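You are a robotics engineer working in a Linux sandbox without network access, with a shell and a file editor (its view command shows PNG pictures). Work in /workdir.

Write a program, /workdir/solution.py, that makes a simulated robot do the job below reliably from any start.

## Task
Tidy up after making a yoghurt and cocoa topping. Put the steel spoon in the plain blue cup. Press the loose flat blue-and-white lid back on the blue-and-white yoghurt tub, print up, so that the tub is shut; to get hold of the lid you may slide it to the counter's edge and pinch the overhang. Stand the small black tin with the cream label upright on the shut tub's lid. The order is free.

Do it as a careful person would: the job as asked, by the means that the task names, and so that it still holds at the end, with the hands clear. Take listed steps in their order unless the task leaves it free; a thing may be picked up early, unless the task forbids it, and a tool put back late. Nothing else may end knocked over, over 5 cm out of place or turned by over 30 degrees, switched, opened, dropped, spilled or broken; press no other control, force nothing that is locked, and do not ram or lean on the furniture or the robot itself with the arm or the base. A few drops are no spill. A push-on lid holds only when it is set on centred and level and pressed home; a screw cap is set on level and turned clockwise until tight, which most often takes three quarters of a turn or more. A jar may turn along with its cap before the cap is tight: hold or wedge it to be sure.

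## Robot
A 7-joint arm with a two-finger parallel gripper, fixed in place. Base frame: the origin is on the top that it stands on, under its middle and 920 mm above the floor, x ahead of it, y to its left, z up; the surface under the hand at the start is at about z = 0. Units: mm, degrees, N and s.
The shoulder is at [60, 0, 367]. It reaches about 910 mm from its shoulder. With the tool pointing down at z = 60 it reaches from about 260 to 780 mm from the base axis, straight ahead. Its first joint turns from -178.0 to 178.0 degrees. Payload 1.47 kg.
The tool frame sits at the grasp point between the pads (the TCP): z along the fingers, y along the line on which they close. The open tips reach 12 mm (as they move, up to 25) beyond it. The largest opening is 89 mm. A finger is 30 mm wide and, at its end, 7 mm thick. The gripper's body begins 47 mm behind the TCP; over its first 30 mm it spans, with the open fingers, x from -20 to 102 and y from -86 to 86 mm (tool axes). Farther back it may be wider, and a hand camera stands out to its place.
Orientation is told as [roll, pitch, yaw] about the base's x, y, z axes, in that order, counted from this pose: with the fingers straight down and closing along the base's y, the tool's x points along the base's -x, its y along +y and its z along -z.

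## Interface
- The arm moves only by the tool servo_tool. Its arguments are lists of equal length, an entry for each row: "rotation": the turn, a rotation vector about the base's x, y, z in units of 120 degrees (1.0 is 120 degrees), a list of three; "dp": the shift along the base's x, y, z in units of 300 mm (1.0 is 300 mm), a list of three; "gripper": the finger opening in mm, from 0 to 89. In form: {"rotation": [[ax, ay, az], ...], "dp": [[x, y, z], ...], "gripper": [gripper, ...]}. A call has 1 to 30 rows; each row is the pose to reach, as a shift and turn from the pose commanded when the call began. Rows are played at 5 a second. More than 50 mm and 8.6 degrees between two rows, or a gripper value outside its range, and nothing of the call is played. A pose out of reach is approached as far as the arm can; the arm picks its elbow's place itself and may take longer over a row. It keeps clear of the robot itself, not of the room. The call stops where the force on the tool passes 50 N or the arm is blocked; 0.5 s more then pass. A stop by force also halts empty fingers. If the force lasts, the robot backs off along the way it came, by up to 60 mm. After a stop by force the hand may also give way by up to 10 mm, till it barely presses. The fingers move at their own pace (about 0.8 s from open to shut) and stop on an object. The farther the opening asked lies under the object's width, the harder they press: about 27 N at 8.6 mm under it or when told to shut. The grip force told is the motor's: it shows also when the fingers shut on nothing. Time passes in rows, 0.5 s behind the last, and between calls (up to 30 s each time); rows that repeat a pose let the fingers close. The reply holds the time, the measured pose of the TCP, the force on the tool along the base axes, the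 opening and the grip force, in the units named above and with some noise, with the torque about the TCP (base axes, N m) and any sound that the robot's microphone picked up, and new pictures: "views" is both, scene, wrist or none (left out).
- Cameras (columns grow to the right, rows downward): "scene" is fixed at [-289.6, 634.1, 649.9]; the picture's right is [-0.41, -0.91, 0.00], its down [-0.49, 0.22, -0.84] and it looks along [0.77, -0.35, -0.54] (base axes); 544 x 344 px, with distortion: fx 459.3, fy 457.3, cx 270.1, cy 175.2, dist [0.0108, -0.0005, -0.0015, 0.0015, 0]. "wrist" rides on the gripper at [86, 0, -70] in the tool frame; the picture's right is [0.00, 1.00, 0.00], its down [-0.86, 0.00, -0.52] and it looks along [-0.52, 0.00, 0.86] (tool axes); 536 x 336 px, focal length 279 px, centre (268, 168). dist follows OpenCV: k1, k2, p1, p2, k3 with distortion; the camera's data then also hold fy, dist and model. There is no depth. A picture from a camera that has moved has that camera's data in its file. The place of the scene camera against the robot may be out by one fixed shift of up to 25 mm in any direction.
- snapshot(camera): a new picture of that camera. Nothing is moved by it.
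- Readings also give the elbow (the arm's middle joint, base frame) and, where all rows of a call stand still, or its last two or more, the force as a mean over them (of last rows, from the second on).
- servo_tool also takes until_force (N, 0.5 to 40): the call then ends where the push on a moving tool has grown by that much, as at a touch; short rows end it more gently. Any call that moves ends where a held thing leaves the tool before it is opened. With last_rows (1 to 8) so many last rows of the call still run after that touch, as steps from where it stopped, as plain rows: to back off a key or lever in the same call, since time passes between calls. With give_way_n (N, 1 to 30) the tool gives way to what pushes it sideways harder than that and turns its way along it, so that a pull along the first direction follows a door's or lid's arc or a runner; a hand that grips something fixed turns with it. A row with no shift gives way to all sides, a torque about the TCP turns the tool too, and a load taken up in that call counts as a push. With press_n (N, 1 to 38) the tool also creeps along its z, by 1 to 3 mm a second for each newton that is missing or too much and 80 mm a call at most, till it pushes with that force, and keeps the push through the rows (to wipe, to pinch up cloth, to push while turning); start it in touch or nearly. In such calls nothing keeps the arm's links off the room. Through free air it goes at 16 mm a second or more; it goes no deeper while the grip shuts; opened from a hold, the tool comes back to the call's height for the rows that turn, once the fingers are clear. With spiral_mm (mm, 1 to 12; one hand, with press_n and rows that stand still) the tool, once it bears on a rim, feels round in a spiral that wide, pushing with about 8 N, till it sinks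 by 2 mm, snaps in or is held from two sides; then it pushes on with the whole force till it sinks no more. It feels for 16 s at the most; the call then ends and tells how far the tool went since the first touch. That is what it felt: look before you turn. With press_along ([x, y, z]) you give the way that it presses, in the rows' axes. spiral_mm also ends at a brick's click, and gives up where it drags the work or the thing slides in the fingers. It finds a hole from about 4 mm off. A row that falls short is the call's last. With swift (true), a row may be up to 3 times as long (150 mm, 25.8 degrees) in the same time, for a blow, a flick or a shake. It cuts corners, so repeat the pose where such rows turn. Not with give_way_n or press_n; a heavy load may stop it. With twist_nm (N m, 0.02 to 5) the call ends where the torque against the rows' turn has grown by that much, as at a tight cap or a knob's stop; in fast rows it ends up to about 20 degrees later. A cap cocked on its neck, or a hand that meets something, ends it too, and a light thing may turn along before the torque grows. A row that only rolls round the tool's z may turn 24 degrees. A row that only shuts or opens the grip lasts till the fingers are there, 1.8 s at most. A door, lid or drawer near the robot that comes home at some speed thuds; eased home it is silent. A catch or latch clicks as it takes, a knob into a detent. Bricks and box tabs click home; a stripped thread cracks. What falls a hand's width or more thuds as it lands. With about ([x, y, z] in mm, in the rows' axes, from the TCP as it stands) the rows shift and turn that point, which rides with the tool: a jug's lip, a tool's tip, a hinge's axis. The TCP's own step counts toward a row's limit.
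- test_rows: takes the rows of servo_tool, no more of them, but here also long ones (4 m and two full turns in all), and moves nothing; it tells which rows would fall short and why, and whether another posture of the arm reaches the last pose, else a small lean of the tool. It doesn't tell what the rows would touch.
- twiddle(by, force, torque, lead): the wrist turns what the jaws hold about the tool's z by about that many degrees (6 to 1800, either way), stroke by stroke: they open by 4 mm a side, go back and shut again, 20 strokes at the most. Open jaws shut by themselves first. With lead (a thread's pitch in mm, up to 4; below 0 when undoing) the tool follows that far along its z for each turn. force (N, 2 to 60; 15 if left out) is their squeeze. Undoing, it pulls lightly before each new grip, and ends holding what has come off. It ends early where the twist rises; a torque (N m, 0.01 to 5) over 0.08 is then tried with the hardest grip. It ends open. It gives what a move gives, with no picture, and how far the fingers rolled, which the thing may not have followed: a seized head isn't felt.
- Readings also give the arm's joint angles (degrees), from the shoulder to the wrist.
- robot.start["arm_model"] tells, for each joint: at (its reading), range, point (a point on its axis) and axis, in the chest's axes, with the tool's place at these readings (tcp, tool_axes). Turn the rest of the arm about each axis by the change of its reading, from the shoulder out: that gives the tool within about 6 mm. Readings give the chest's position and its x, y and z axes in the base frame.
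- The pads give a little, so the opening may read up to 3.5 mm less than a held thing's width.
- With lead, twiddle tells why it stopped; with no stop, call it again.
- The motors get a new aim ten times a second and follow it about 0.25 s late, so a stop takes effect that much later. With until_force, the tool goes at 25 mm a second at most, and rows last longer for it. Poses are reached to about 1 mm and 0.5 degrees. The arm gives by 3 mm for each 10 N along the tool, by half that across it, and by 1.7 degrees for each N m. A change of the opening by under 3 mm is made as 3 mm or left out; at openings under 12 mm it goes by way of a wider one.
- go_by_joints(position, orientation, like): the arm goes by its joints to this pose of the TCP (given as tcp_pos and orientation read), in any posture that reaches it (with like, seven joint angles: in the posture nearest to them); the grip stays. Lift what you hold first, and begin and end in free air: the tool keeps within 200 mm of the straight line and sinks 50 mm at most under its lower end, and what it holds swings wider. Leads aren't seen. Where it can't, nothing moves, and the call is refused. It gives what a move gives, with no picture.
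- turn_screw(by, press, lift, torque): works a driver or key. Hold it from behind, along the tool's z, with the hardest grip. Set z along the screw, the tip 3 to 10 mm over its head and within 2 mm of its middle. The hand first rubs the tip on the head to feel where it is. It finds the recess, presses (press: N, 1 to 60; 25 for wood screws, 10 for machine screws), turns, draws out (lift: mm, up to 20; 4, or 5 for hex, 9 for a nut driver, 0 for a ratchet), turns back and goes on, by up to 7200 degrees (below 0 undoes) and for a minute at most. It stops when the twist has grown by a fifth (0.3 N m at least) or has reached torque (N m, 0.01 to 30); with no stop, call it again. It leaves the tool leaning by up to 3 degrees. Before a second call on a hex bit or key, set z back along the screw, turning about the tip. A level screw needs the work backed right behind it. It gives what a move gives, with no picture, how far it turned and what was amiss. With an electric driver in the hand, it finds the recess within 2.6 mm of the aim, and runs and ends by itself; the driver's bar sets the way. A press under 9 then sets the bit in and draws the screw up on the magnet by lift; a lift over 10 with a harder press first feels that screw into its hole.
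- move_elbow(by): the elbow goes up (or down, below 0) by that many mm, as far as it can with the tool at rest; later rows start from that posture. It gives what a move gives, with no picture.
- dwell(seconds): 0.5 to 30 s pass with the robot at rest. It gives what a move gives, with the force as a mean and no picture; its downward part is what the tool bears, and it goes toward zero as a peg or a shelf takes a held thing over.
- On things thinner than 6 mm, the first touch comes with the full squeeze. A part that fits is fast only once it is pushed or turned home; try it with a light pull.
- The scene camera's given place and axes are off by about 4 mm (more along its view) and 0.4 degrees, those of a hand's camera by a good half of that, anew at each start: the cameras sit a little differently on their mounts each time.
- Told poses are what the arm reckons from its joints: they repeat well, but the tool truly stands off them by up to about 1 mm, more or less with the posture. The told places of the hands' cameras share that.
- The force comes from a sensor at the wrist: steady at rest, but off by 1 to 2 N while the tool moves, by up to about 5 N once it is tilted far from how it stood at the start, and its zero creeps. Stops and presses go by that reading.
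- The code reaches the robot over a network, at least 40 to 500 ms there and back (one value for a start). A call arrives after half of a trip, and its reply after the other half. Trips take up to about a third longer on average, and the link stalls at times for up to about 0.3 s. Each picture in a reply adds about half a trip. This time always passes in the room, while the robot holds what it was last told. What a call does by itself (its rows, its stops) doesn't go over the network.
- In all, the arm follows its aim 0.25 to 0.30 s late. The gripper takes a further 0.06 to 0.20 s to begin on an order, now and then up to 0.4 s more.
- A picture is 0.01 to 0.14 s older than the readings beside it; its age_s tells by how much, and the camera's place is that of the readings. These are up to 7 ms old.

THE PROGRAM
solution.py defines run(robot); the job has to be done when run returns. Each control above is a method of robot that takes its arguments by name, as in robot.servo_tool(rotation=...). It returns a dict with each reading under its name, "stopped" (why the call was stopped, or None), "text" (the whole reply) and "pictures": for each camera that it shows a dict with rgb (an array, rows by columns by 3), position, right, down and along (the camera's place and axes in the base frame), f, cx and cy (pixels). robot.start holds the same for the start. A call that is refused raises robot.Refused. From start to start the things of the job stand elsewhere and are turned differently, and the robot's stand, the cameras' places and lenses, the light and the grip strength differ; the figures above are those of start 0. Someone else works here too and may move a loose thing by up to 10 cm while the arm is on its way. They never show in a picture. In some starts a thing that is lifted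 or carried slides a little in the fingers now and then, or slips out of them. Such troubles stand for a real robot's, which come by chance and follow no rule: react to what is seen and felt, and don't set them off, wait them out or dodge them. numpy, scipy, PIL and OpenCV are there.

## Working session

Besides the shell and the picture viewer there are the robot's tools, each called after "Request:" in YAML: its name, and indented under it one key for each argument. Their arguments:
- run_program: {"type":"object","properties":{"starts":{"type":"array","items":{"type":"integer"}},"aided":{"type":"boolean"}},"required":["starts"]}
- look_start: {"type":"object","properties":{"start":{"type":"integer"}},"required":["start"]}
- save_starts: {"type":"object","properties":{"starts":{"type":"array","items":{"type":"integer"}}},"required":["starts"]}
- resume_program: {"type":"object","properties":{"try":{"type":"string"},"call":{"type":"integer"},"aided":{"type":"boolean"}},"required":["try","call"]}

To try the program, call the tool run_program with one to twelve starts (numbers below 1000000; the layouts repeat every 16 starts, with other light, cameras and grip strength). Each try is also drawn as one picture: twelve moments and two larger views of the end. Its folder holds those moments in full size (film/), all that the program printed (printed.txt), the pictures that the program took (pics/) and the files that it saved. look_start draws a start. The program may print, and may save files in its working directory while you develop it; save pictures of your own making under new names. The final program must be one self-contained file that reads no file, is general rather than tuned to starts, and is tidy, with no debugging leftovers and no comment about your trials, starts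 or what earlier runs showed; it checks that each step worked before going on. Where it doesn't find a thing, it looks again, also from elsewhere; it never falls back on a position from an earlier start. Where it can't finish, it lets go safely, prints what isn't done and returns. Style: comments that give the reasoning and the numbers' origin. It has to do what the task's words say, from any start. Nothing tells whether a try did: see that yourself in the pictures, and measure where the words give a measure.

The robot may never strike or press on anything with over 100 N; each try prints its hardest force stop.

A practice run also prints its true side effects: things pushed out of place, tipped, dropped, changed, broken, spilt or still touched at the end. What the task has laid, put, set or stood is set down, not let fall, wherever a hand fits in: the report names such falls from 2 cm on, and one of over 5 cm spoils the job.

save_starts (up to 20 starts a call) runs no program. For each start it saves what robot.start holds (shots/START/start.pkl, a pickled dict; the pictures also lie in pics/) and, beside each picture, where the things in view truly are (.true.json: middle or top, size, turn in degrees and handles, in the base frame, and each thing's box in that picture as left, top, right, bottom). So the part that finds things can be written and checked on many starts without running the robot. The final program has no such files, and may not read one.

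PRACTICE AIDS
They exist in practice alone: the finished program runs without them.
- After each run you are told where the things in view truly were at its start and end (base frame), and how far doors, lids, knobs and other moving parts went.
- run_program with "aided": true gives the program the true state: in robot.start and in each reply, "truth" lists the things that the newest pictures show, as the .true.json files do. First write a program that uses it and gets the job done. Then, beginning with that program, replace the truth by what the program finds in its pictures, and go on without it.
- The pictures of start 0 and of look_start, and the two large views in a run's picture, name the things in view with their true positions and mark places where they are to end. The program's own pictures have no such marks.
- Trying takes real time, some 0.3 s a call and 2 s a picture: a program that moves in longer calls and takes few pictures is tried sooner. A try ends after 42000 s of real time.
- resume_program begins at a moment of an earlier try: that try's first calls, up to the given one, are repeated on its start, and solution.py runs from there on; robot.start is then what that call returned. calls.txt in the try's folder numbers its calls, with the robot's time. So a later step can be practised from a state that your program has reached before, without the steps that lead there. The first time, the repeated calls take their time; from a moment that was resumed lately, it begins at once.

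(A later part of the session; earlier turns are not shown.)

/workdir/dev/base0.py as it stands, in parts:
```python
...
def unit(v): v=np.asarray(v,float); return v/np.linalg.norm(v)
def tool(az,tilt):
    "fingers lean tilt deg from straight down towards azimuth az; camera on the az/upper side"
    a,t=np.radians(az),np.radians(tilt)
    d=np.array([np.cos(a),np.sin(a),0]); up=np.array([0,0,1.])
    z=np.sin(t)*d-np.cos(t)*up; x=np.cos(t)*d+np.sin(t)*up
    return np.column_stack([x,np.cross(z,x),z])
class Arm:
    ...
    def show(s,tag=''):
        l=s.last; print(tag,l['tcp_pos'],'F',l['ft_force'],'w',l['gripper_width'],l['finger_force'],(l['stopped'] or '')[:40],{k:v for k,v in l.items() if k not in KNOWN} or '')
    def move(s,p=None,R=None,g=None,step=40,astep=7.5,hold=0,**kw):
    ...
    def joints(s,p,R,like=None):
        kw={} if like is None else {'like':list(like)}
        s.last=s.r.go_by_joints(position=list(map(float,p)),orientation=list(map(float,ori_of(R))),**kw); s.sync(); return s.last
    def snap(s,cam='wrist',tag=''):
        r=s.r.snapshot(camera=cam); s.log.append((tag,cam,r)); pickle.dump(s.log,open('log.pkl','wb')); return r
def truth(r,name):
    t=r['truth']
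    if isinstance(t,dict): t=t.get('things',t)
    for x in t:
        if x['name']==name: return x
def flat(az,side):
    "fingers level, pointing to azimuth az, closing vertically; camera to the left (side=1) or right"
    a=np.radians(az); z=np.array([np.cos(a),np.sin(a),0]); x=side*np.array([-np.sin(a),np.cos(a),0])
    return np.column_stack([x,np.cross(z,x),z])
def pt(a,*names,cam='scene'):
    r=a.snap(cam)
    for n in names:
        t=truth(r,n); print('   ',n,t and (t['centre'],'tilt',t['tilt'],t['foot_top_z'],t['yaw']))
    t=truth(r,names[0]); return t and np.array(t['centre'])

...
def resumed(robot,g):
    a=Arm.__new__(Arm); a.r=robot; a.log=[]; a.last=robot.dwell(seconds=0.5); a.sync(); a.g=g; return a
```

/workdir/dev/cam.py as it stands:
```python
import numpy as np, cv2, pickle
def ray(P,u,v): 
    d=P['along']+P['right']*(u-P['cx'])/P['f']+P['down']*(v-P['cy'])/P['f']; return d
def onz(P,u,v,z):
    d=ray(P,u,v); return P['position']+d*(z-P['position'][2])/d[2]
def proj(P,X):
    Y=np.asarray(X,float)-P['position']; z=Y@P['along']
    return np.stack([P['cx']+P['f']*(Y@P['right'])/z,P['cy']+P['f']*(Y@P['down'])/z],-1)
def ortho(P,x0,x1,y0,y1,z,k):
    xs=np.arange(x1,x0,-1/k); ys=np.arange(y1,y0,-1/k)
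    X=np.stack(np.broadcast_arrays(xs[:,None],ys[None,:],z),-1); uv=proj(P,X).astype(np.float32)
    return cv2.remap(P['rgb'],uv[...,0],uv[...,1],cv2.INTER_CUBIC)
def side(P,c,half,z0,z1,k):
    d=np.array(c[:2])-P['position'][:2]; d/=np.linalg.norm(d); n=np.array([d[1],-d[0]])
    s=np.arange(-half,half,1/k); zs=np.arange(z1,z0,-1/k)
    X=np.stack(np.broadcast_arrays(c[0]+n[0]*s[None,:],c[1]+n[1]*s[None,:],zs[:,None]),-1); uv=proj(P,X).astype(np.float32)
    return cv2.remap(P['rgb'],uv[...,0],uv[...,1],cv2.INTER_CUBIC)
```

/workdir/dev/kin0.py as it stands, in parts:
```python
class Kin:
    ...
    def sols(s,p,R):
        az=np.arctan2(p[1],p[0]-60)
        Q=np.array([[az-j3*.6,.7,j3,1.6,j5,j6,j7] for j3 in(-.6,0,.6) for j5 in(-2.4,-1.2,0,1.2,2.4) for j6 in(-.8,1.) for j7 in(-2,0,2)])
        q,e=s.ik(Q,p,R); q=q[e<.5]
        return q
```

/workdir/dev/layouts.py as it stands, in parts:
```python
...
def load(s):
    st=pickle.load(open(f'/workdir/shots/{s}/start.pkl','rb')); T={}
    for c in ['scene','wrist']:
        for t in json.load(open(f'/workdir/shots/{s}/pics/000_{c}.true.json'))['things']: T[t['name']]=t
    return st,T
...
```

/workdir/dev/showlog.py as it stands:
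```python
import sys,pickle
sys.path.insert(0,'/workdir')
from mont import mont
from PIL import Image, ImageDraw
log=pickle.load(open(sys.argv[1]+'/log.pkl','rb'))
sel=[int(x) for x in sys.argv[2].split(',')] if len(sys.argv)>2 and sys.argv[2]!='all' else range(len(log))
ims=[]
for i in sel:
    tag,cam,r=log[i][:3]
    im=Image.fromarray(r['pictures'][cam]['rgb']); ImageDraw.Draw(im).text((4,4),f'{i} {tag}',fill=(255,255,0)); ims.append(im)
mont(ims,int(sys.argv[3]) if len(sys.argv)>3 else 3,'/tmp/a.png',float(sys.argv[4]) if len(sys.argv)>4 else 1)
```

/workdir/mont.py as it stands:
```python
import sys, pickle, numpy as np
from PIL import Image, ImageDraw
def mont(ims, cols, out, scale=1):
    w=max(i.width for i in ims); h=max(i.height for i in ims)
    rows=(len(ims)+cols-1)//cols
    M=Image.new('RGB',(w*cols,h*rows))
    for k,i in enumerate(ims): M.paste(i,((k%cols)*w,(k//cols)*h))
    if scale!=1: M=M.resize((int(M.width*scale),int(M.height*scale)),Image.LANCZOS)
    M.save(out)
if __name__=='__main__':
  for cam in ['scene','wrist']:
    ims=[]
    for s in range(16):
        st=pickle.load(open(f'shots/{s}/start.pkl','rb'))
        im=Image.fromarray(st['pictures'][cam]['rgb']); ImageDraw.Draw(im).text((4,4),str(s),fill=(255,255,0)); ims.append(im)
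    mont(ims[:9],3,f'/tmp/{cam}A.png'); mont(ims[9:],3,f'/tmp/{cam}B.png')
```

Request:
resume_program:
  try: "005_start0"
  call: 22
  aided: true

```text
start 0: the program ran to its end; ended at 60 s after 25 calls; force stops 0; side effects: none; picture: runs/013_start0/film.png
truly, at the start (base frame, mm): cupping spoon middle [341.0, 403.0, 7.0], turned 175.0 degrees; bean cup middle [405.0, 171.0, 43.0], turned 25.0 degrees; dairy tub middle [487.0, 679.0, 55.0], turned -76.0 degrees; cocoa tin middle [606.0, 583.0, 43.0], turned 169.0 degrees; lid middle [330.0, 532.0, 5.0], turned -90.0 degrees; kettle lid middle [616.0, 96.0, 215.0], turned to -0.0 degrees (shut 0.0, open 82.0); kettle middle [625.0, 69.0, 114.0], turned -70.0 degrees; cocoa tin lid middle [606.0, 583.0, 100.0], turned 169.0 degrees; coffee box middle [750.0, 302.0, 85.0], turned -98.0 degrees; kettle base middle [614.0, 99.0, 12.0], turned -70.0 degrees
truly, at the end (base frame, mm): cupping spoon middle [341.0, 403.0, 7.0], turned 175.0 degrees; bean cup middle [405.0, 171.0, 43.0], turned 25.0 degrees; dairy tub middle [488.0, 680.0, 55.0], turned -77.0 degrees; cocoa tin middle [606.0, 583.0, 43.0], turned 169.0 degrees; lid middle [485.0, 680.0, 112.0], turned -67.0 degrees; cocoa tin lid middle [606.0, 583.0, 100.0], turned 169.0 degrees; recipe block middle [750.0, 730.0, 95.0], turned -90.0 degrees
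truly, parts that move: kettle lid turns from 0 (shut) to 82 (open) degrees: -0 at the start, -0 to -0 on the way, -0 at the end
n 12 e -4
set lid -15.0 -4.0 115.0 1 [109.0, 121.0] tub [0. 0.] 0 F [-0.4, 0.6, 1.5]
open lid -16.4 -4.4 112.0 8 [98.0, 126.0] tub [0. 0.] 0 F [-0.4, 0.6, 1.5]
out lid -17.3 -3.9 112.0 9 [98.0, 127.0] tub [0. 0.] 0 F [-0.3, 0.7, 1.4]
10 lid -11.4 -3.8 115.0 12 [98.0, 131.0] tub [0. 0.] 0 F [-0.5, 0.5, 1.6]
6 lid -8.3 -4.4 118.0 16 [98.0, 138.0] tub [0. 0.] 0 F [-0.7, 0.3, 1.4]
3 lid -7.0 -4.1 121.0 19 [97.0, 144.0] tub [0. 0.] 0 F [-1.2, 0.3, 1.9]
1 lid -4.6 -2.0 123.0 21 [99.0, 147.0] tub [0. 0.] 0 F [-1.5, 0.4, 2.2]
0 lid -3.6 -0.2 122.0 20 [101.0, 144.0] tub [0. 0.] 0 F [-1.8, 0.2, 2.2]
-1 lid -2.2 0.1 122.0 20 [101.0, 144.0] tub [1. 0.] 0 F [-2.9, -0.6, 3.6]
-2 lid -2.2 0.1 121.0 18 [101.0, 142.0] tub [1. 1.] 0 F [-2.5, -0.1, 3.1]
end lid -1.2 1.9 112.0 5 [102.0, 123.0] tub [1. 1.] 0 F [-0.2, 0.7, 1.3]
```

```bash
cd /workdir; for r in 009 010 011 013; do tail -1 runs/${r}_start0/calls.txt; done; cat dev/base0.py dev/kin0.py > solution.py; cat >> solution.py <<'E'
def run(robot):
    a=resumed(robot,0); 
    def rep(tag):
        r=a.snap(); L=truth(r,'lid'); U=truth(r,'dairy tub')
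        print(tag,'lid',L['centre'],L['tilt'],L['foot_top_z'],'tub',U['centre'],U['tilt'],'F',a.last['ft_force'],a.last['tcp_pos'],a.last.get('heard'),a.last['stopped']); return np.array(U['centre'])*[1,1,0]
    a.move(a.p+[-10,-6,100]); R=tool(57,26)
    a.joints([487,679,220],R,like=[57,50,0,60,0,40,0]); T=rep('start')
    tip=R[:,2]*25.3-R[:,0]*15
    P=T-tip*[1,1,0]
    a.move(P+[0,0,160]); 
    a.move(P+[0,0,120],step=4,until_force=2); rep('touch')
    for f in (4,8,14,22,30):
        a.move(hold=8,press_n=f,press_along=[0,0,-1],give_way_n=1); rep(f)
        if a.last.get('heard'): break
    a.move(a.p+[0,0,60]); rep('end')
E
```

```text
35 51.0 s snapshot
35 51.0 s snapshot
47 59.6 s snapshot
47 59.8 s snapshot
```

Request:
resume_program:
  try: "009_start0"
  call: 35
  aided: true

```text
start 0: the program ran to its end; ended at 78 s after 19 calls; force stops 0; side effects: none; picture: runs/014_start0/film.png
truly, at the start (base frame, mm): cupping spoon middle [341.0, 403.0, 7.0], turned 175.0 degrees; bean cup middle [405.0, 171.0, 43.0], turned 25.0 degrees; dairy tub middle [487.0, 679.0, 55.0], turned -76.0 degrees; cocoa tin middle [606.0, 583.0, 43.0], turned 169.0 degrees; lid middle [330.0, 532.0, 5.0], turned -90.0 degrees; kettle lid middle [616.0, 96.0, 215.0], turned to -0.0 degrees (shut 0.0, open 82.0); kettle middle [625.0, 69.0, 114.0], turned -70.0 degrees; cocoa tin lid middle [606.0, 583.0, 100.0], turned 169.0 degrees; coffee box middle [750.0, 302.0, 85.0], turned -98.0 degrees; kettle base middle [614.0, 99.0, 12.0], turned -70.0 degrees
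truly, at the end (base frame, mm): cupping spoon middle [341.0, 403.0, 7.0], turned 175.0 degrees; bean cup middle [405.0, 171.0, 43.0], turned 25.0 degrees; dairy tub middle [485.0, 678.0, 55.0], turned -78.0 degrees; cocoa tin middle [606.0, 583.0, 43.0], turned 169.0 degrees; lid middle [487.0, 682.0, 112.0], turned -72.0 degrees; cocoa tin lid middle [606.0, 583.0, 100.0], turned 169.0 degrees; recipe block middle [750.0, 730.0, 95.0], turned -90.0 degrees
truly, parts that move: kettle lid turns from 0 (shut) to 82 (open) degrees: -0 at the start, -0 to -0 on the way, -0 at the end
start lid [487.0, 682.0, 112.0] 6 [100.0, 124.0] tub [485.0, 678.0, 55.0] 0 F [-0.4, 0.2, 0.7] [487.5, 678.7, 219.4] None None
touch lid [487.0, 682.0, 112.0] 6 [100.0, 124.0] tub [485.0, 678.0, 55.0] 0 F [-0.2, 0.2, 0.9] [486.4, 680.3, 147.0] None stopped in row 5: the force on the tool changed by as much as was asked; the commanded pose now lies on the row's line, as far along as the tool got
4 lid [487.0, 682.0, 112.0] 6 [100.0, 124.0] tub [485.0, 678.0, 55.0] 0 F [-1.2, -1.1, 3.8] [486.8, 680.9, 146.6] None None
8 lid [487.0, 682.0, 112.0] 6 [100.0, 124.0] tub [485.0, 678.0, 55.0] 0 F [-0.3, -1.2, 7.9] [486.7, 680.9, 146.4] None None
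14 lid [487.0, 682.0, 112.0] 6 [100.0, 124.0] tub [485.0, 678.0, 55.0] 0 F [-1.0, -1.5, 13.7] [486.7, 681.1, 146.3] None None
22 lid [487.0, 682.0, 112.0] 6 [100.0, 124.0] tub [485.0, 678.0, 55.0] 0 F [-1.5, -2.1, 21.9] [486.8, 681.1, 146.1] None None
30 lid [487.0, 682.0, 112.0] 6 [100.0, 124.0] tub [485.0, 678.0, 55.0] 0 F [-1.0, -1.0, 2.8] [486.8, 681.0, 146.6] None stopped in row 9: the arm was blocked; the commanded pose is now the measured one
end lid [487.0, 682.0, 112.0] 6 [100.0, 124.0] tub [485.0, 678.0, 55.0] 0 F [-0.3, 0.4, 0.6] [486.8, 681.6, 205.8] None None
```

Request:
resume_program:
  try: "011_start0"
  call: 47
  aided: true

```text
start 0: the program ran to its end; ended at 87 s after 19 calls; force stops 0; side effects: none; picture: runs/015_start0/film.png
truly, at the start (base frame, mm): cupping spoon middle [341.0, 403.0, 7.0], turned 175.0 degrees; bean cup middle [405.0, 171.0, 43.0], turned 25.0 degrees; dairy tub middle [487.0, 679.0, 55.0], turned -76.0 degrees; cocoa tin middle [606.0, 583.0, 43.0], turned 169.0 degrees; lid middle [330.0, 532.0, 5.0], turned -90.0 degrees; kettle lid middle [616.0, 96.0, 215.0], turned to -0.0 degrees (shut 0.0, open 82.0); kettle middle [625.0, 69.0, 114.0], turned -70.0 degrees; cocoa tin lid middle [606.0, 583.0, 100.0], turned 169.0 degrees; coffee box middle [750.0, 302.0, 85.0], turned -98.0 degrees; kettle base middle [614.0, 99.0, 12.0], turned -70.0 degrees
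truly, at the end (base frame, mm): cupping spoon middle [341.0, 403.0, 7.0], turned 175.0 degrees; bean cup middle [405.0, 171.0, 43.0], turned 25.0 degrees; dairy tub middle [488.0, 680.0, 55.0], turned -76.0 degrees; cocoa tin middle [606.0, 583.0, 43.0], turned 169.0 degrees; lid middle [488.0, 680.0, 108.0], turned -68.0 degrees; cocoa tin lid middle [606.0, 583.0, 100.0], turned 169.0 degrees; recipe block middle [750.0, 730.0, 95.0], turned -90.0 degrees
truly, parts that move: kettle lid turns from 0 (shut) to 82 (open) degrees: -0 at the start, -0 to -0 on the way, -0 at the end
start lid [486.0, 678.0, 112.0] 4 [103.0, 122.0] tub [488.0, 680.0, 55.0] 0 F [-0.3, 0.3, 0.6] [487.1, 679.4, 220.0] None None
touch lid [486.0, 678.0, 112.0] 4 [103.0, 122.0] tub [488.0, 680.0, 55.0] 0 F [-0.6, -0.1, 1.2] [489.5, 682.0, 146.8] None stopped in row 6: the force on the tool changed by as much as was asked; the commanded pose now lies on the row's line, as far along as the tool got
4 lid [486.0, 678.0, 112.0] 5 [103.0, 122.0] tub [488.0, 680.0, 55.0] 0 F [0.0, 0.5, 3.6] [489.5, 682.0, 146.7] None None
8 lid [486.0, 678.0, 112.0] 5 [103.0, 122.0] tub [488.0, 680.0, 55.0] 0 F [0.2, -0.4, 8.1] [489.4, 682.0, 146.5] None None
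14 lid [486.0, 678.0, 112.0] 5 [103.0, 122.0] tub [488.0, 680.0, 55.0] 0 F [-0.3, -0.4, 13.7] [489.5, 682.1, 146.4] None None
22 lid [486.0, 678.0, 112.0] 6 [101.0, 123.0] tub [488.0, 680.0, 55.0] 0 F [-0.9, -0.8, 21.8] [489.8, 682.1, 145.9] None None
30 lid [488.0, 680.0, 108.0] 0 [103.0, 113.0] tub [488.0, 680.0, 55.0] 0 F [-1.8, -3.5, 29.5] [490.4, 680.9, 141.8] snap None
end lid [488.0, 680.0, 108.0] 0 [104.0, 113.0] tub [488.0, 680.0, 55.0] 0 F [-0.1, 0.2, 0.8] [485.0, 673.9, 168.2] None None
```

```bash
cd /workdir; cat dev/base0.py dev/kin0.py > solution.py; cat >> solution.py <<'E'
def run(robot):
    import glob,os
    n=len(glob.glob('/workdir/runs/*'))
    e,dl,dz=[(0,-1,0),(2.5,-1,0),(-2.5,-2,0),(0,-1,1.5)][(n-15)%4]
    print('n',n,'e',e,dl,dz)
    a=resumed(robot,0)
    R=flat(30,-1); d=R[:,2].copy(); l=np.cross([0,0,1],d); T=np.array([487,679,0.])
    R=Rot.from_rotvec(l*np.radians(8.5)).as_matrix()@R
    C=T+d*5+l*e+[0,0,118.5+dz]
    G=C-R[:,2]*58.5
    def rep(tag):
        r=a.snap(); L=truth(r,'lid'); U=truth(r,'dairy tub'); o=np.array(L['centre'])-U['centre']
        print(tag,'lid',round(o@d,1),round(o@l,1),L['centre'][2],L['tilt'],L['foot_top_z'],'tub',np.array(U['centre'])[:2]-T[:2],U['tilt'],'F',a.last['ft_force'])
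    a.move(G+[0,0,20],R); a.move(G,step=4); rep('set')
    a.move(a.p-d*(5-dl),step=2); rep('hook')
    a.move(a.p+[0,0,2],g=14,hold=3); rep('open')
    a.move(a.p-d*10+[0,0,0],step=2); rep('10')
    a.move(a.p-d*20,step=2); a.last=robot.dwell(seconds=1);rep('out')
E
```

```text
(no output)
```

Request:
resume_program:
  try: "005_start0"
  call: 22
  aided: true

```text
start 0: the program ran to its end; ended at 50 s after 13 calls; force stops 0; side effects: none; picture: runs/016_start0/film.png
truly, at the start (base frame, mm): cupping spoon middle [341.0, 403.0, 7.0], turned 175.0 degrees; bean cup middle [405.0, 171.0, 43.0], turned 25.0 degrees; dairy tub middle [487.0, 679.0, 55.0], turned -76.0 degrees; cocoa tin middle [606.0, 583.0, 43.0], turned 169.0 degrees; lid middle [330.0, 532.0, 5.0], turned -90.0 degrees; kettle lid middle [616.0, 96.0, 215.0], turned to -0.0 degrees (shut 0.0, open 82.0); kettle middle [625.0, 69.0, 114.0], turned -70.0 degrees; cocoa tin lid middle [606.0, 583.0, 100.0], turned 169.0 degrees; coffee box middle [750.0, 302.0, 85.0], turned -98.0 degrees; kettle base middle [614.0, 99.0, 12.0], turned -70.0 degrees
truly, at the end (base frame, mm): cupping spoon middle [341.0, 403.0, 7.0], turned 175.0 degrees; bean cup middle [405.0, 171.0, 43.0], turned 25.0 degrees; dairy tub middle [487.0, 679.0, 55.0], turned -76.0 degrees; cocoa tin middle [606.0, 583.0, 43.0], turned 169.0 degrees; lid middle [487.0, 679.0, 109.0], turned -70.0 degrees; cocoa tin lid middle [606.0, 583.0, 100.0], turned 169.0 degrees; recipe block middle [750.0, 730.0, 95.0], turned -90.0 degrees
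truly, parts that move: kettle lid turns from 0 (shut) to 82 (open) degrees: -0 at the start, -0 to -0 on the way, -0 at the end
n 15 e 0 -1 0
set lid 5.0 0.6 120.0 9 [106.0, 134.0] tub [0. 0.] 0 F [-1.2, -0.7, 4.5]
hook lid 1.9 1.2 120.0 9 [106.0, 134.0] tub [-2. -2.] 3 F [0.5, 1.5, 3.8]
open lid 2.7 0.7 119.0 11 [104.0, 135.0] tub [-3. -2.] 3 F [0.4, 1.5, 3.9]
10 lid -1.7 1.0 121.0 6 [111.0, 132.0] tub [-7. -4.] 8 F [0.3, 1.2, 3.0]
out lid 0.0 0.0 109.0 0 [105.0, 114.0] tub [0. 0.] 0 F [-0.1, 0.6, 1.2]
```

Request:
resume_program:
  try: "005_start0"
  call: 22
  aided: true

```text
start 0: the program ran to its end; ended at 50 s after 13 calls; force stops 0; side effects: none; picture: runs/017_start0/film.png
truly, at the start (base frame, mm): cupping spoon middle [341.0, 403.0, 7.0], turned 175.0 degrees; bean cup middle [405.0, 171.0, 43.0], turned 25.0 degrees; dairy tub middle [487.0, 679.0, 55.0], turned -76.0 degrees; cocoa tin middle [606.0, 583.0, 43.0], turned 169.0 degrees; lid middle [330.0, 532.0, 5.0], turned -90.0 degrees; kettle lid middle [616.0, 96.0, 215.0], turned to -0.0 degrees (shut 0.0, open 82.0); kettle middle [625.0, 69.0, 114.0], turned -70.0 degrees; cocoa tin lid middle [606.0, 583.0, 100.0], turned 169.0 degrees; coffee box middle [750.0, 302.0, 85.0], turned -98.0 degrees; kettle base middle [614.0, 99.0, 12.0], turned -70.0 degrees
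truly, at the end (base frame, mm): cupping spoon middle [341.0, 403.0, 7.0], turned 175.0 degrees; bean cup middle [405.0, 171.0, 43.0], turned 25.0 degrees; dairy tub middle [487.0, 679.0, 55.0], turned -76.0 degrees; cocoa tin middle [606.0, 583.0, 43.0], turned 169.0 degrees; lid middle [659.0, 772.0, 5.0], turned -47.0 degrees; cocoa tin lid middle [606.0, 583.0, 100.0], turned 169.0 degrees; recipe block middle [750.0, 730.0, 95.0], turned -90.0 degrees
truly, parts that move: kettle lid turns from 0 (shut) to 82 (open) degrees: -0 at the start, -0 to -0 on the way, -0 at the end
n 16 e 2.5 -1 0
set lid 5.1 2.8 120.0 9 [107.0, 134.0] tub [0. 0.] 0 F [-0.4, 0.6, 3.9]
hook lid 1.5 2.6 120.0 9 [106.0, 134.0] tub [-2. -1.] 3 F [0.7, 1.4, 4.3]
open lid 2.0 3.5 119.0 11 [104.0, 135.0] tub [-2. -2.] 3 F [0.5, 1.3, 3.8]
10 lid -2.1 2.4 121.0 6 [111.0, 132.0] tub [-7. -4.] 8 F [0.3, 1.2, 3.1]
out lid 195.5 -5.5 5.0 180 [0.0, 10.0] tub [0. 0.] 0 F [-0.2, 0.6, 1.3]
```

Request:
resume_program:
  try: "005_start0"
  call: 22
  aided: true

```text
start 0: the program ran to its end; ended at 51 s after 13 calls; force stops 0; side effects: none; picture: runs/018_start0/film.png
truly, at the start (base frame, mm): cupping spoon middle [341.0, 403.0, 7.0], turned 175.0 degrees; bean cup middle [405.0, 171.0, 43.0], turned 25.0 degrees; dairy tub middle [487.0, 679.0, 55.0], turned -76.0 degrees; cocoa tin middle [606.0, 583.0, 43.0], turned 169.0 degrees; lid middle [330.0, 532.0, 5.0], turned -90.0 degrees; kettle lid middle [616.0, 96.0, 215.0], turned to -0.0 degrees (shut 0.0, open 82.0); kettle middle [625.0, 69.0, 114.0], turned -70.0 degrees; cocoa tin lid middle [606.0, 583.0, 100.0], turned 169.0 degrees; coffee box middle [750.0, 302.0, 85.0], turned -98.0 degrees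; kettle base middle [614.0, 99.0, 12.0], turned -70.0 degrees
truly, at the end (base frame, mm): cupping spoon middle [341.0, 403.0, 7.0], turned 175.0 degrees; bean cup middle [405.0, 171.0, 43.0], turned 25.0 degrees; dairy tub middle [487.0, 679.0, 55.0], turned -76.0 degrees; cocoa tin middle [606.0, 583.0, 43.0], turned 169.0 degrees; lid middle [517.0, 686.0, 110.0], turned -76.0 degrees; cocoa tin lid middle [606.0, 583.0, 100.0], turned 169.0 degrees; recipe block middle [750.0, 730.0, 95.0], turned -90.0 degrees
truly, parts that move: kettle lid turns from 0 (shut) to 82 (open) degrees: -0 at the start, -0 to -0 on the way, -0 at the end
n 17 e -2.5 -2 0
set lid 5.7 -2.1 120.0 9 [107.0, 134.0] tub [0. 0.] 0 F [-1.0, -0.7, 4.3]
hook lid 2.6 -1.5 120.0 9 [106.0, 134.0] tub [-3. -2.] 3 F [0.6, 1.3, 3.9]
open lid 2.1 -2.4 119.0 10 [104.0, 134.0] tub [-3. -2.] 3 F [0.3, 1.2, 3.6]
10 lid -2.4 -2.1 122.0 5 [112.0, 131.0] tub [-8. -4.] 9 F [0.2, 1.4, 3.1]
out lid 29.5 -8.9 110.0 11 [97.0, 124.0] tub [0. 0.] 0 F [-0.4, 0.4, 1.3]
```

```bash
cd /workdir; cat > /tmp/t.py <<'E'
import sys; sys.path[:0]=['/workdir/dev','/workdir']
from cam import *
from PIL import Image
from mont import mont
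def toolview(P,x,k=8):
    Q=dict(P); Q.update(position=np.array([86,0,-70.]),right=np.array([0,1.,0]),down=np.array([-.8547,0,-.5191]),along=np.array([-.5191,0,.8547]))
    ys=np.arange(-40,40,1/k); zs=np.arange(35,-35,-1/k)
    X=np.stack(np.broadcast_arrays(x,ys[None,:],zs[:,None]),-1); uv=proj(Q,X).astype(np.float32)
    im=cv2.remap(P['rgb'],uv[...,0],uv[...,1],cv2.INTER_CUBIC); im=(255*(im/255.)**0.5).astype(np.uint8)
    for i in range(0,im.shape[0],5*k): im[i,::4]=(0,255,0)
    for i in range(0,im.shape[1],5*k): im[::4,i]=(0,255,0)
    return Image.fromarray(im)
l=pickle.load(open('/workdir/runs/005_start0/log.pkl','rb')); l2=pickle.load(open('/workdir/runs/016_start0/log.pkl','rb'))
mont([toolview(l[6][2]['pictures']['wrist'],15),toolview(l2[0][2]['pictures']['wrist'],15)],2,'/tmp/a.png')
E
python3 /tmp/t.py
```

```text
(no output)
```

View /tmp/a.png

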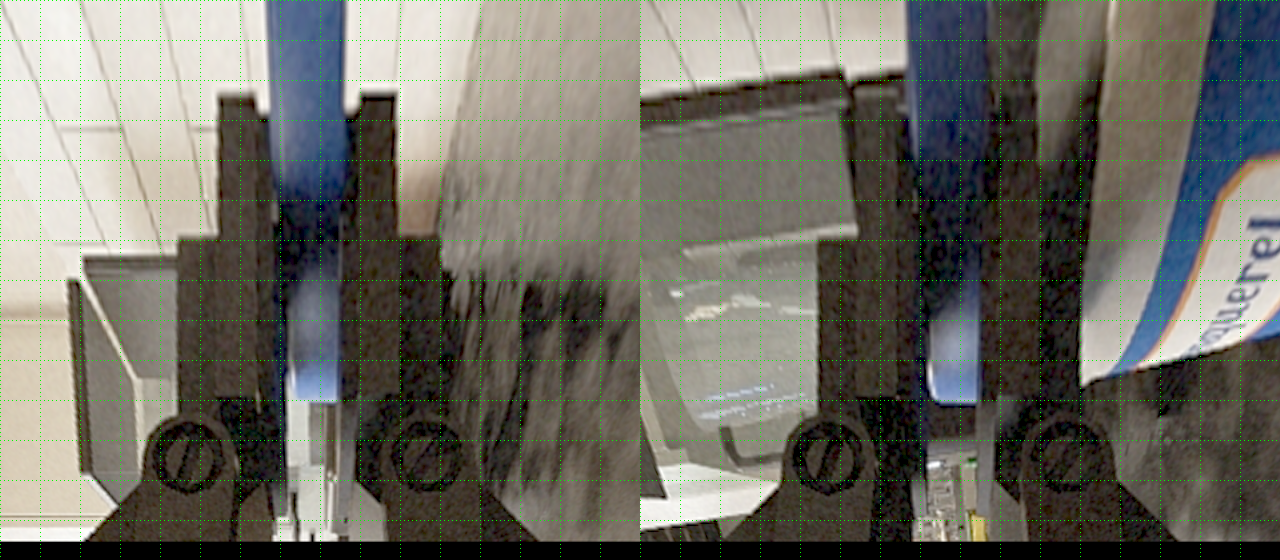

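```bash
cd /workdir; sed -n 9,16p runs/005_start0/calls.txt; cat dev/base0.py dev/kin0.py > solution.py; cat >> solution.py <<'E'
def run(robot):
    import glob,os
    n=len(glob.glob('/workdir/runs/*'))
    e,dl,dz,tl=[(0,0,0,7.5),(2,0,0,7.5),(-2,-1,0,7.5),(0,0,1.5,7.5)][(n-18)%4]
    print('n',n,'e',e,dl,dz,tl)
    a=resumed(robot,40); D=49-10+25.5
    R=flat(10,-1); d=R[:,2]
    a.move(np.array([269,532,5])-d*D,R,step=10); a.move(g=0,hold=5); print(a.last['gripper_width'])
    a.move(a.p+[0,0,150],step=20)
    R=flat(30,-1); d=R[:,2].copy(); l=np.cross([0,0,1],d); T=np.array([487,679,0.])
    R=Rot.from_rotvec(l*np.radians(tl)).as_matrix()@R
    C=T+d*3+l*e+[0,0,117.5+dz]
    G=C-R[:,2]*D
    def rep(tag):
        r=a.snap(); L=truth(r,'lid'); U=truth(r,'dairy tub'); o=np.array(L['centre'])-U['centre']
        print(tag,'lid',round(o@d,1),round(o@l,1),L['centre'][2],L['tilt'],L['foot_top_z'],'tub',np.array(U['centre'])[:2]-T[:2],U['tilt'],'F',a.last['ft_force'])
    a.move(G+[0,0,20],R,step=25); rep('over'); a.move(G,step=4); rep('set')
    a.move(a.p-d*(3-dl),step=2); rep('hook')
    a.move(a.p+[0,0,2.4],g=14,hold=3); rep('open')
    a.move(a.p-d*6,step=2); rep('6')
    a.move(a.p-d*20,step=2); a.last=robot.dwell(seconds=1);rep('out')
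E
```

```text
9 16.1 s snapshot
10 20.8 s go_by_joints
11 22.4 s servo_tool
12 22.6 s snapshot
13 24.4 s servo_tool
14 24.6 s snapshot
15 27.3 s servo_tool
16 27.6 s snapshot
```

Request:
resume_program:
  try: "005_start0"
  call: 12
  aided: true

```text
start 0: the program ran to its end; ended at 47 s after 17 calls; force stops 0; side effects: none; picture: runs/019_start0/film.png
truly, at the start (base frame, mm): cupping spoon middle [341.0, 403.0, 7.0], turned 175.0 degrees; bean cup middle [405.0, 171.0, 43.0], turned 25.0 degrees; dairy tub middle [487.0, 679.0, 55.0], turned -76.0 degrees; cocoa tin middle [606.0, 583.0, 43.0], turned 169.0 degrees; lid middle [330.0, 532.0, 5.0], turned -90.0 degrees; kettle lid middle [616.0, 96.0, 215.0], turned to -0.0 degrees (shut 0.0, open 82.0); kettle middle [625.0, 69.0, 114.0], turned -70.0 degrees; cocoa tin lid middle [606.0, 583.0, 100.0], turned 169.0 degrees; coffee box middle [750.0, 302.0, 85.0], turned -98.0 degrees; kettle base middle [614.0, 99.0, 12.0], turned -70.0 degrees
truly, at the end (base frame, mm): cupping spoon middle [341.0, 403.0, 7.0], turned 175.0 degrees; bean cup middle [405.0, 171.0, 43.0], turned 25.0 degrees; dairy tub middle [487.0, 679.0, 55.0], turned -76.0 degrees; cocoa tin middle [606.0, 583.0, 43.0], turned 169.0 degrees; lid middle [487.0, 679.0, 109.0], turned -72.0 degrees; cocoa tin lid middle [606.0, 583.0, 100.0], turned 169.0 degrees; recipe block middle [750.0, 730.0, 95.0], turned -90.0 degrees
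truly, parts that move: kettle lid turns from 0 (shut) to 82 (open) degrees: -0 at the start, -0 to -0 on the way, -0 at the end; bottle fridge door turns from 0 (shut) to 100 (open) degrees: 0 at the start, 0 to 0 on the way, 0 at the end
n 18 e 0 0 0 7.5
9.6
over lid 3.1 -0.6 137.0 8 [125.0, 149.0] tub [0. 0.] 0 F [-0.3, 0.6, 1.3]
set lid 2.7 0.7 117.0 8 [105.0, 130.0] tub [0. 0.] 0 F [-0.5, 0.4, 1.0]
hook lid 0.0 0.0 117.0 8 [105.0, 130.0] tub [0. 0.] 0 F [0.6, 0.9, 1.2]
open lid 1.4 0.4 116.0 10 [101.0, 130.0] tub [0. 0.] 0 F [-0.3, 0.4, 1.2]
6 lid 1.4 0.4 115.0 10 [101.0, 129.0] tub [0. 0.] 0 F [-0.4, 0.5, 1.2]
out lid 0.0 0.0 109.0 0 [105.0, 114.0] tub [0. 0.] 0 F [-0.2, 0.6, 1.2]
```

Request:
resume_program:
  try: "005_start0"
  call: 12
  aided: true

```text
start 0: the program ran to its end; ended at 47 s after 17 calls; force stops 0; side effects: none; picture: runs/020_start0/film.png
truly, at the start (base frame, mm): cupping spoon middle [341.0, 403.0, 7.0], turned 175.0 degrees; bean cup middle [405.0, 171.0, 43.0], turned 25.0 degrees; dairy tub middle [487.0, 679.0, 55.0], turned -76.0 degrees; cocoa tin middle [606.0, 583.0, 43.0], turned 169.0 degrees; lid middle [330.0, 532.0, 5.0], turned -90.0 degrees; kettle lid middle [616.0, 96.0, 215.0], turned to -0.0 degrees (shut 0.0, open 82.0); kettle middle [625.0, 69.0, 114.0], turned -70.0 degrees; cocoa tin lid middle [606.0, 583.0, 100.0], turned 169.0 degrees; coffee box middle [750.0, 302.0, 85.0], turned -98.0 degrees; kettle base middle [614.0, 99.0, 12.0], turned -70.0 degrees
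truly, at the end (base frame, mm): cupping spoon middle [341.0, 403.0, 7.0], turned 175.0 degrees; bean cup middle [405.0, 171.0, 43.0], turned 25.0 degrees; dairy tub middle [487.0, 679.0, 55.0], turned -77.0 degrees; cocoa tin middle [606.0, 583.0, 43.0], turned 169.0 degrees; lid middle [490.0, 681.0, 112.0], turned -71.0 degrees; cocoa tin lid middle [606.0, 583.0, 100.0], turned 169.0 degrees; recipe block middle [750.0, 730.0, 95.0], turned -90.0 degrees
truly, parts that move: kettle lid turns from 0 (shut) to 82 (open) degrees: -0 at the start, -0 to -0 on the way, -0 at the end; bottle fridge door turns from 0 (shut) to 100 (open) degrees: 0 at the start, 0 to 0 on the way, 0 at the end
n 19 e 2 0 0 7.5
9.6
over lid 3.2 1.6 137.0 8 [124.0, 149.0] tub [0. 0.] 0 F [-0.4, 0.4, 1.2]
set lid 2.4 2.1 117.0 8 [105.0, 129.0] tub [0. 0.] 0 F [-0.4, 0.5, 1.1]
hook lid 1.0 1.7 118.0 8 [105.0, 130.0] tub [0. 0.] 1 F [1.6, 0.3, 1.6]
open lid 4.5 -0.3 115.0 10 [101.0, 129.0] tub [0. 0.] 0 F [-0.3, 0.5, 1.1]
6 lid 3.6 0.2 112.0 6 [101.0, 123.0] tub [0. 0.] 0 F [-0.1, 0.5, 1.2]
out lid 3.6 0.2 112.0 6 [101.0, 123.0] tub [0. 0.] 0 F [-0.4, 0.5, 1.2]
```

Request:
resume_program:
  try: "005_start0"
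  call: 12
  aided: true

```text
start 0: the program ran to its end; ended at 47 s after 17 calls; force stops 0; side effects: none; picture: runs/021_start0/film.png
truly, at the start (base frame, mm): cupping spoon middle [341.0, 403.0, 7.0], turned 175.0 degrees; bean cup middle [405.0, 171.0, 43.0], turned 25.0 degrees; dairy tub middle [487.0, 679.0, 55.0], turned -76.0 degrees; cocoa tin middle [606.0, 583.0, 43.0], turned 169.0 degrees; lid middle [330.0, 532.0, 5.0], turned -90.0 degrees; kettle lid middle [616.0, 96.0, 215.0], turned to -0.0 degrees (shut 0.0, open 82.0); kettle middle [625.0, 69.0, 114.0], turned -70.0 degrees; cocoa tin lid middle [606.0, 583.0, 100.0], turned 169.0 degrees; coffee box middle [750.0, 302.0, 85.0], turned -98.0 degrees; kettle base middle [614.0, 99.0, 12.0], turned -70.0 degrees
truly, at the end (base frame, mm): cupping spoon middle [341.0, 403.0, 7.0], turned 175.0 degrees; bean cup middle [405.0, 171.0, 43.0], turned 25.0 degrees; dairy tub middle [486.0, 679.0, 55.0], turned -74.0 degrees; cocoa tin middle [606.0, 583.0, 43.0], turned 169.0 degrees; lid middle [494.0, 676.0, 112.0], turned -72.0 degrees; cocoa tin lid middle [606.0, 583.0, 100.0], turned 169.0 degrees; recipe block middle [750.0, 730.0, 95.0], turned -90.0 degrees
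truly, parts that move: kettle lid turns from 0 (shut) to 82 (open) degrees: -0 at the start, -0 to -0 on the way, -0 at the end; bottle fridge door turns from 0 (shut) to 100 (open) degrees: 0 at the start, 0 to 0 on the way, 0 at the end
n 20 e -2 -1 0 7.5
9.6
over lid 2.6 -1.5 137.0 8 [125.0, 150.0] tub [0. 0.] 0 F [-0.3, 0.6, 1.3]
set lid 2.6 -1.5 117.0 8 [105.0, 130.0] tub [0. 0.] 0 F [-0.3, 0.2, 1.0]
hook lid 0.9 -0.5 118.0 8 [106.0, 130.0] tub [-1. -1.] 1 F [0.1, 2.4, 1.7]
open lid 3.6 0.2 115.0 10 [101.0, 129.0] tub [-1.  0.] 0 F [-0.3, 0.6, 1.2]
6 lid 1.9 1.2 112.0 4 [102.0, 122.0] tub [-1.  0.] 0 F [-0.9, 0.2, 1.3]
out lid 5.4 -6.6 112.0 7 [99.0, 126.0] tub [-1.  0.] 0 F [-0.4, 0.5, 1.2]
```

```bash
cd /workdir; for r in 020 021; do tail -1 runs/${r}_start0/calls.txt; done; cat dev/base0.py dev/kin0.py > solution.py; cat >> solution.py <<'E'
def run(robot):
    a=resumed(robot,0); 
    def rep(tag):
        r=a.snap(); L=truth(r,'lid'); U=truth(r,'dairy tub'); o=(np.array(L['centre'])-U['centre'])*[1,1,0]
        print(tag,'lid',o[:2],L['centre'][2],L['tilt'],'tub',U['centre'],U['tilt'],'F',a.last['ft_force'],a.last['tcp_pos'],a.last.get('heard'),(a.last['stopped'] or '')[:30]); return np.array(U['centre'])*[1,1,0],o
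    a.move(a.p+[-10,-6,100]); R=tool(57,26)
    a.joints([487,679,220],R,like=[57,50,0,60,0,40,0]); T,o=rep('start')
    tip=R[:,2]*25.3-R[:,0]*15
    P=T+o*.5-tip*[1,1,0]
    a.move(P+[0,0,160]); 
    a.move(P+[0,0,120],step=4,until_force=2); rep('touch')
    u=-unit(o)
    a.move(hold=6,press_n=3,press_along=[0,0,-1]); rep('load')
    for k in range(7):
        a.move(a.p+u*2,step=1,hold=1,press_n=3,press_along=[0,0,-1]); T,o=rep(k)
        if np.linalg.norm(o)<1.1: break
    a.move(a.p+[0,0,30]); rep('end')
E
```

```text
29 46.8 s snapshot
29 46.8 s snapshot
```

Request:
resume_program:
  try: "020_start0"
  call: 29
  aided: true

```text
start 0: the program ran to its end; ended at 68 s after 15 calls; force stops 0; side effects: none; picture: runs/022_start0/film.png
truly, at the start (base frame, mm): cupping spoon middle [341.0, 403.0, 7.0], turned 175.0 degrees; bean cup middle [405.0, 171.0, 43.0], turned 25.0 degrees; dairy tub middle [487.0, 679.0, 55.0], turned -76.0 degrees; cocoa tin middle [606.0, 583.0, 43.0], turned 169.0 degrees; lid middle [330.0, 532.0, 5.0], turned -90.0 degrees; kettle lid middle [616.0, 96.0, 215.0], turned to -0.0 degrees (shut 0.0, open 82.0); kettle middle [625.0, 69.0, 114.0], turned -70.0 degrees; cocoa tin lid middle [606.0, 583.0, 100.0], turned 169.0 degrees; coffee box middle [750.0, 302.0, 85.0], turned -98.0 degrees; kettle base middle [614.0, 99.0, 12.0], turned -70.0 degrees
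truly, at the end (base frame, mm): cupping spoon middle [341.0, 403.0, 7.0], turned 175.0 degrees; bean cup middle [405.0, 171.0, 43.0], turned 25.0 degrees; dairy tub middle [487.0, 678.0, 55.0], turned -77.0 degrees; cocoa tin middle [606.0, 583.0, 43.0], turned 169.0 degrees; lid middle [487.0, 678.0, 109.0], turned -71.0 degrees; cocoa tin lid middle [606.0, 583.0, 100.0], turned 169.0 degrees; recipe block middle [750.0, 730.0, 95.0], turned -90.0 degrees
truly, parts that move: kettle lid turns from 0 (shut) to 82 (open) degrees: -0 at the start, -0 to -0 on the way, -0 at the end; bottle fridge door turns from 0 (shut) to 100 (open) degrees: 0 at the start, 0 to 0 on the way, 0 at the end
start lid [2. 4.] 112.0 6 tub [487.0, 678.0, 55.0] 0 F [-0.3, -0.1, 0.3] [487.0, 679.0, 219.4] None 
touch lid [2. 3.] 112.0 6 tub [487.0, 678.0, 55.0] 0 F [-0.2, 0.0, 1.2] [489.4, 682.2, 146.5] None stopped in row 6: the force on
load lid [2. 3.] 112.0 6 tub [487.0, 678.0, 55.0] 0 F [-0.5, -0.4, 3.3] [489.6, 682.5, 146.4] None 
0 lid [1. 2.] 112.0 5 tub [487.0, 678.0, 55.0] 0 F [0.0, 1.2, 3.3] [488.6, 680.8, 146.2] None 
1 lid [0. 0.] 109.0 0 tub [487.0, 678.0, 55.0] 0 F [-0.1, 0.1, 0.6] [487.2, 678.2, 144.5] None 
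end lid [0. 0.] 109.0 0 tub [487.0, 678.0, 55.0] 0 F [-0.3, 0.0, 0.3] [487.3, 678.1, 173.0] None
```

Request:
resume_program:
  try: "021_start0"
  call: 29
  aided: true

```text
start 0: the program ran to its end; ended at 64 s after 13 calls; force stops 0; side effects: none; picture: runs/023_start0/film.png
truly, at the start (base frame, mm): cupping spoon middle [341.0, 403.0, 7.0], turned 175.0 degrees; bean cup middle [405.0, 171.0, 43.0], turned 25.0 degrees; dairy tub middle [487.0, 679.0, 55.0], turned -76.0 degrees; cocoa tin middle [606.0, 583.0, 43.0], turned 169.0 degrees; lid middle [330.0, 532.0, 5.0], turned -90.0 degrees; kettle lid middle [616.0, 96.0, 215.0], turned to -0.0 degrees (shut 0.0, open 82.0); kettle middle [625.0, 69.0, 114.0], turned -70.0 degrees; cocoa tin lid middle [606.0, 583.0, 100.0], turned 169.0 degrees; coffee box middle [750.0, 302.0, 85.0], turned -98.0 degrees; kettle base middle [614.0, 99.0, 12.0], turned -70.0 degrees
truly, at the end (base frame, mm): cupping spoon middle [341.0, 403.0, 7.0], turned 175.0 degrees; bean cup middle [405.0, 171.0, 43.0], turned 25.0 degrees; dairy tub middle [486.0, 678.0, 55.0], turned -74.0 degrees; cocoa tin middle [606.0, 583.0, 43.0], turned 169.0 degrees; lid middle [485.0, 678.0, 109.0], turned -69.0 degrees; cocoa tin lid middle [606.0, 583.0, 100.0], turned 169.0 degrees; recipe block middle [750.0, 730.0, 95.0], turned -90.0 degrees
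truly, parts that move: kettle lid turns from 0 (shut) to 82 (open) degrees: -0 at the start, -0 to -0 on the way, -0 at the end; bottle fridge door turns from 0 (shut) to 100 (open) degrees: 0 at the start, 0 to 0 on the way, 0 at the end
start lid [1. 0.] 112.0 4 tub [486.0, 678.0, 55.0] 0 F [-0.3, 0.0, 0.6] [486.7, 678.9, 219.7] None 
touch lid [1. 0.] 112.0 4 tub [486.0, 678.0, 55.0] 0 F [0.1, 0.2, 1.1] [488.5, 680.2, 146.2] None stopped in row 6: the force on
load lid [1. 0.] 112.0 4 tub [486.0, 678.0, 55.0] 0 F [-0.5, -0.2, 3.2] [488.7, 680.6, 146.0] None 
0 lid [-1.  0.] 109.0 0 tub [486.0, 678.0, 55.0] 0 F [-0.1, 0.1, 0.6] [485.6, 679.9, 143.9] None 
end lid [-1.  0.] 109.0 0 tub [486.0, 678.0, 55.0] 0 F [-0.4, 0.3, 0.4] [486.4, 679.9, 173.1] None
```

```bash
cd /workdir; cat dev/base0.py dev/kin0.py > solution.py; cat >> solution.py <<'E'
def run(robot):
    a=Arm(robot); k=Kin(robot.start)
    S=robot.start['pictures']['scene']; al=S['along']; az=np.degrees(np.arctan2(al[1],al[0]))
    def go(p,R):
        q=k.sols(np.array(p,float),R); q=q[np.argmin(np.abs(q[:,2])+.3*np.abs(q[:,4])+.1*np.abs(q[:,6])+(q[:,5]<0))]
        a.joints(p,R,like=np.degrees(q))
    for y in (0,90):
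        go(S['position']+al*480+S['down']*90,Rot.from_rotvec(S['right']*np.radians(0)).as_matrix()@tool(az+y,0)); r=a.snap('scene'); a.log[-1]=a.log[-1]+(a.last['tcp_pos'],a.last['orientation'],a.last['joint angles'])
    go([150,330,150],tool(20,90)); a.move([215,330,-25],tool(45,100)); a.snap()
    a.move([215,330,200],tool(45,60))
    T=np.array([606,583,0.]); R=tool(35,45); d=unit(R[:,2]*[1,1,0])
    G=T-d*8+[0,0,57]
    go(G-R[:,2]*150+[0,0,50],R); a.move(G-R[:,2]*80); a.snap(); a.move(G,step=10); a.show('at'); a.snap()
    a.move(g=0,hold=5); a.show('grip'); pt(a,'cocoa tin','cocoa tin lid',cam='wrist')
    a.move(a.p+[0,0,100],step=20); a.show('lift'); pt(a,'cocoa tin','cocoa tin lid',cam='wrist'); a.snap('scene')
    a.move(a.p-[0,0,90],step=20); a.move(a.p-[0,0,20],step=2,until_force=2); a.show('down'); a.move(g=89,hold=4); a.move(a.p-R[:,2]*100); a.show(); pt(a,'cocoa tin','cocoa tin lid',cam='wrist')
    # spoon
    c=np.array([341,403,0.]); u=np.array([np.cos(np.radians(-5)),np.sin(np.radians(-5)),0]); R=tool(-5,0)
    go(c+u*36+[0,0,200],R); a.move(c+u*36+[0,0,50],g=30); a.move(c+u*36+[0,0,15],step=4,until_force=2); a.show('touch'); a.move(a.p+[0,0,1.0],g=0,hold=6); a.show('grip'); a.snap()
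    a.move(a.p+[0,0,200],step=20); a.show('lift'); pt(a,'cupping spoon',cam='wrist')
    a.move(R=tool(23,60)); pt(a,'cupping spoon'); a.show()
    pickle.dump(a.log,open('log.pkl','wb'))
E
```

```text
(no output)
```

Request:
run_program:
  starts: [0]
  aided: true

```text
start 0: the program crashed; ended at 10 s after 5 calls; force stops 0; side effects: none; picture: runs/024_start0/film.png
truly, at the start (base frame, mm): cupping spoon middle [341.0, 403.0, 7.0], turned 175.0 degrees; bean cup middle [405.0, 171.0, 43.0], turned 25.0 degrees; dairy tub middle [487.0, 679.0, 55.0], turned -76.0 degrees; cocoa tin middle [606.0, 583.0, 43.0], turned 169.0 degrees; lid middle [330.0, 532.0, 5.0], turned -90.0 degrees; kettle lid middle [616.0, 96.0, 215.0], turned to -0.0 degrees (shut 0.0, open 82.0); kettle middle [625.0, 69.0, 114.0], turned -70.0 degrees; cocoa tin lid middle [606.0, 583.0, 100.0], turned 169.0 degrees; coffee box middle [750.0, 302.0, 85.0], turned -98.0 degrees; kettle base middle [614.0, 99.0, 12.0], turned -70.0 degrees
truly, at the end (base frame, mm): cupping spoon middle [341.0, 403.0, 7.0], turned 175.0 degrees; bean cup middle [405.0, 171.0, 43.0], turned 25.0 degrees; dairy tub middle [487.0, 679.0, 55.0], turned -76.0 degrees; cocoa tin middle [606.0, 583.0, 43.0], turned 169.0 degrees; lid middle [330.0, 532.0, 5.0], turned -90.0 degrees
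truly, parts that move: kettle lid turns from 0 (shut) to 82 (open) degrees: -0 at the start, -0 to -0 on the way, -0 at the end
solution.py:90: UserWarning: Gimbal lock detected. Setting third angle to zero since it is not possible to uniquely determine all angles.
  a.joints(p,R,like=np.degrees(q))
Traceback (most recent call last):
  File "solution.py", line 93, in run
    go([150,330,150],tool(20,90)); a.move([215,330,-25],tool(45,100)); a.snap()
    ~~^^^^^^^^^^^^^^^^^^^^^^^^^^^
  File "solution.py", line 90, in go
    a.joints(p,R,like=np.degrees(q))
    ~~~~~~~~^^^^^^^^^^^^^^^^^^^^^^^^
  File "solution.py", line 35, in joints
    s.last=s.r.go_by_joints(position=list(map(float,p)),orientation=list(map(float,ori_of(R))),**kw); s.sync(); return s.last
           ~~~~~~~~~~~~~~~~^^^^^^^^^^^^^^^^^^^^^^^^^^^^^^^^^^^^^^^^^^^^^^^^^^^^^^^^^^^^^^^^^^^^^^^^^
Refused: it found no way there; nothing moved
```

```bash
cd /workdir; d=$(ls -d runs/* | tail -1); python3 dev/showlog.py $d 0,1,2,4,6,7,9,10,11
```

```text
Traceback (most recent call last):
  File "/workdir/dev/showlog.py", line 9, in <module>
    tag,cam,r=log[i][:3]
              ~~~^^^
IndexError: list index out of range
```

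View /tmp/a.png

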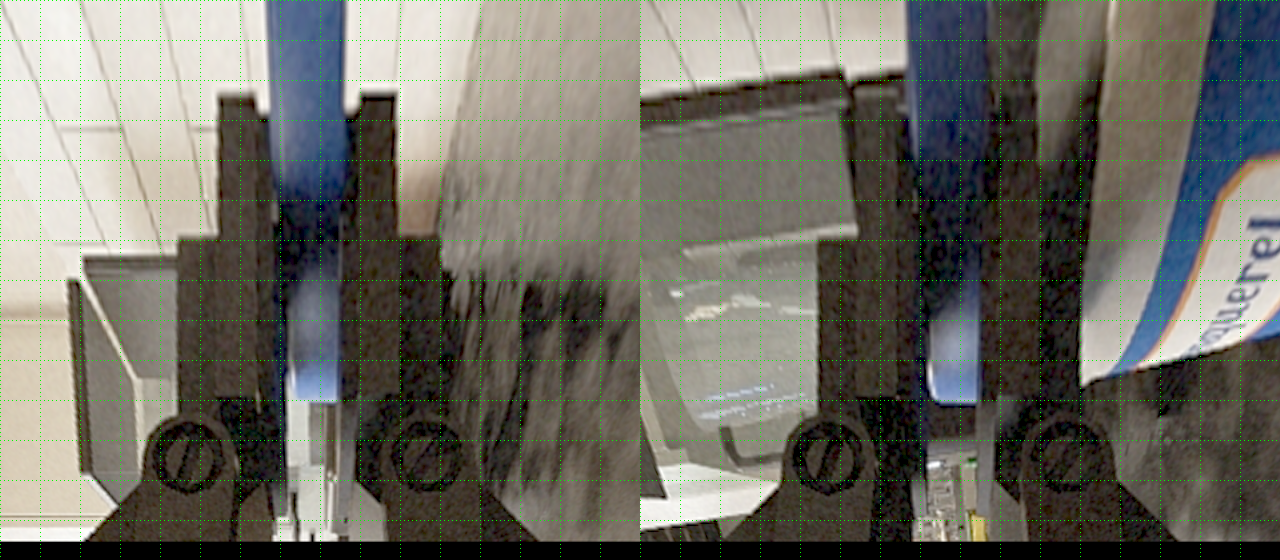

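```bash
cd /workdir; python3 - <<'E'
s=open('solution.py').read()
s=s.replace("    go([150,330,150],tool(20,90)); a.move([215,330,-25],tool(45,100)); a.snap()\n    a.move([215,330,200],tool(45,60))\n",
"    go([300,400,300],tool(50,20)); go([200,480,150],tool(-20,80)); a.move([215,490,-15],tool(-25,100)); a.snap(); a.move([215,490,250],tool(-20,70))\n")
open('solution.py','w').write(s)
E
```

```text
(no output)
```

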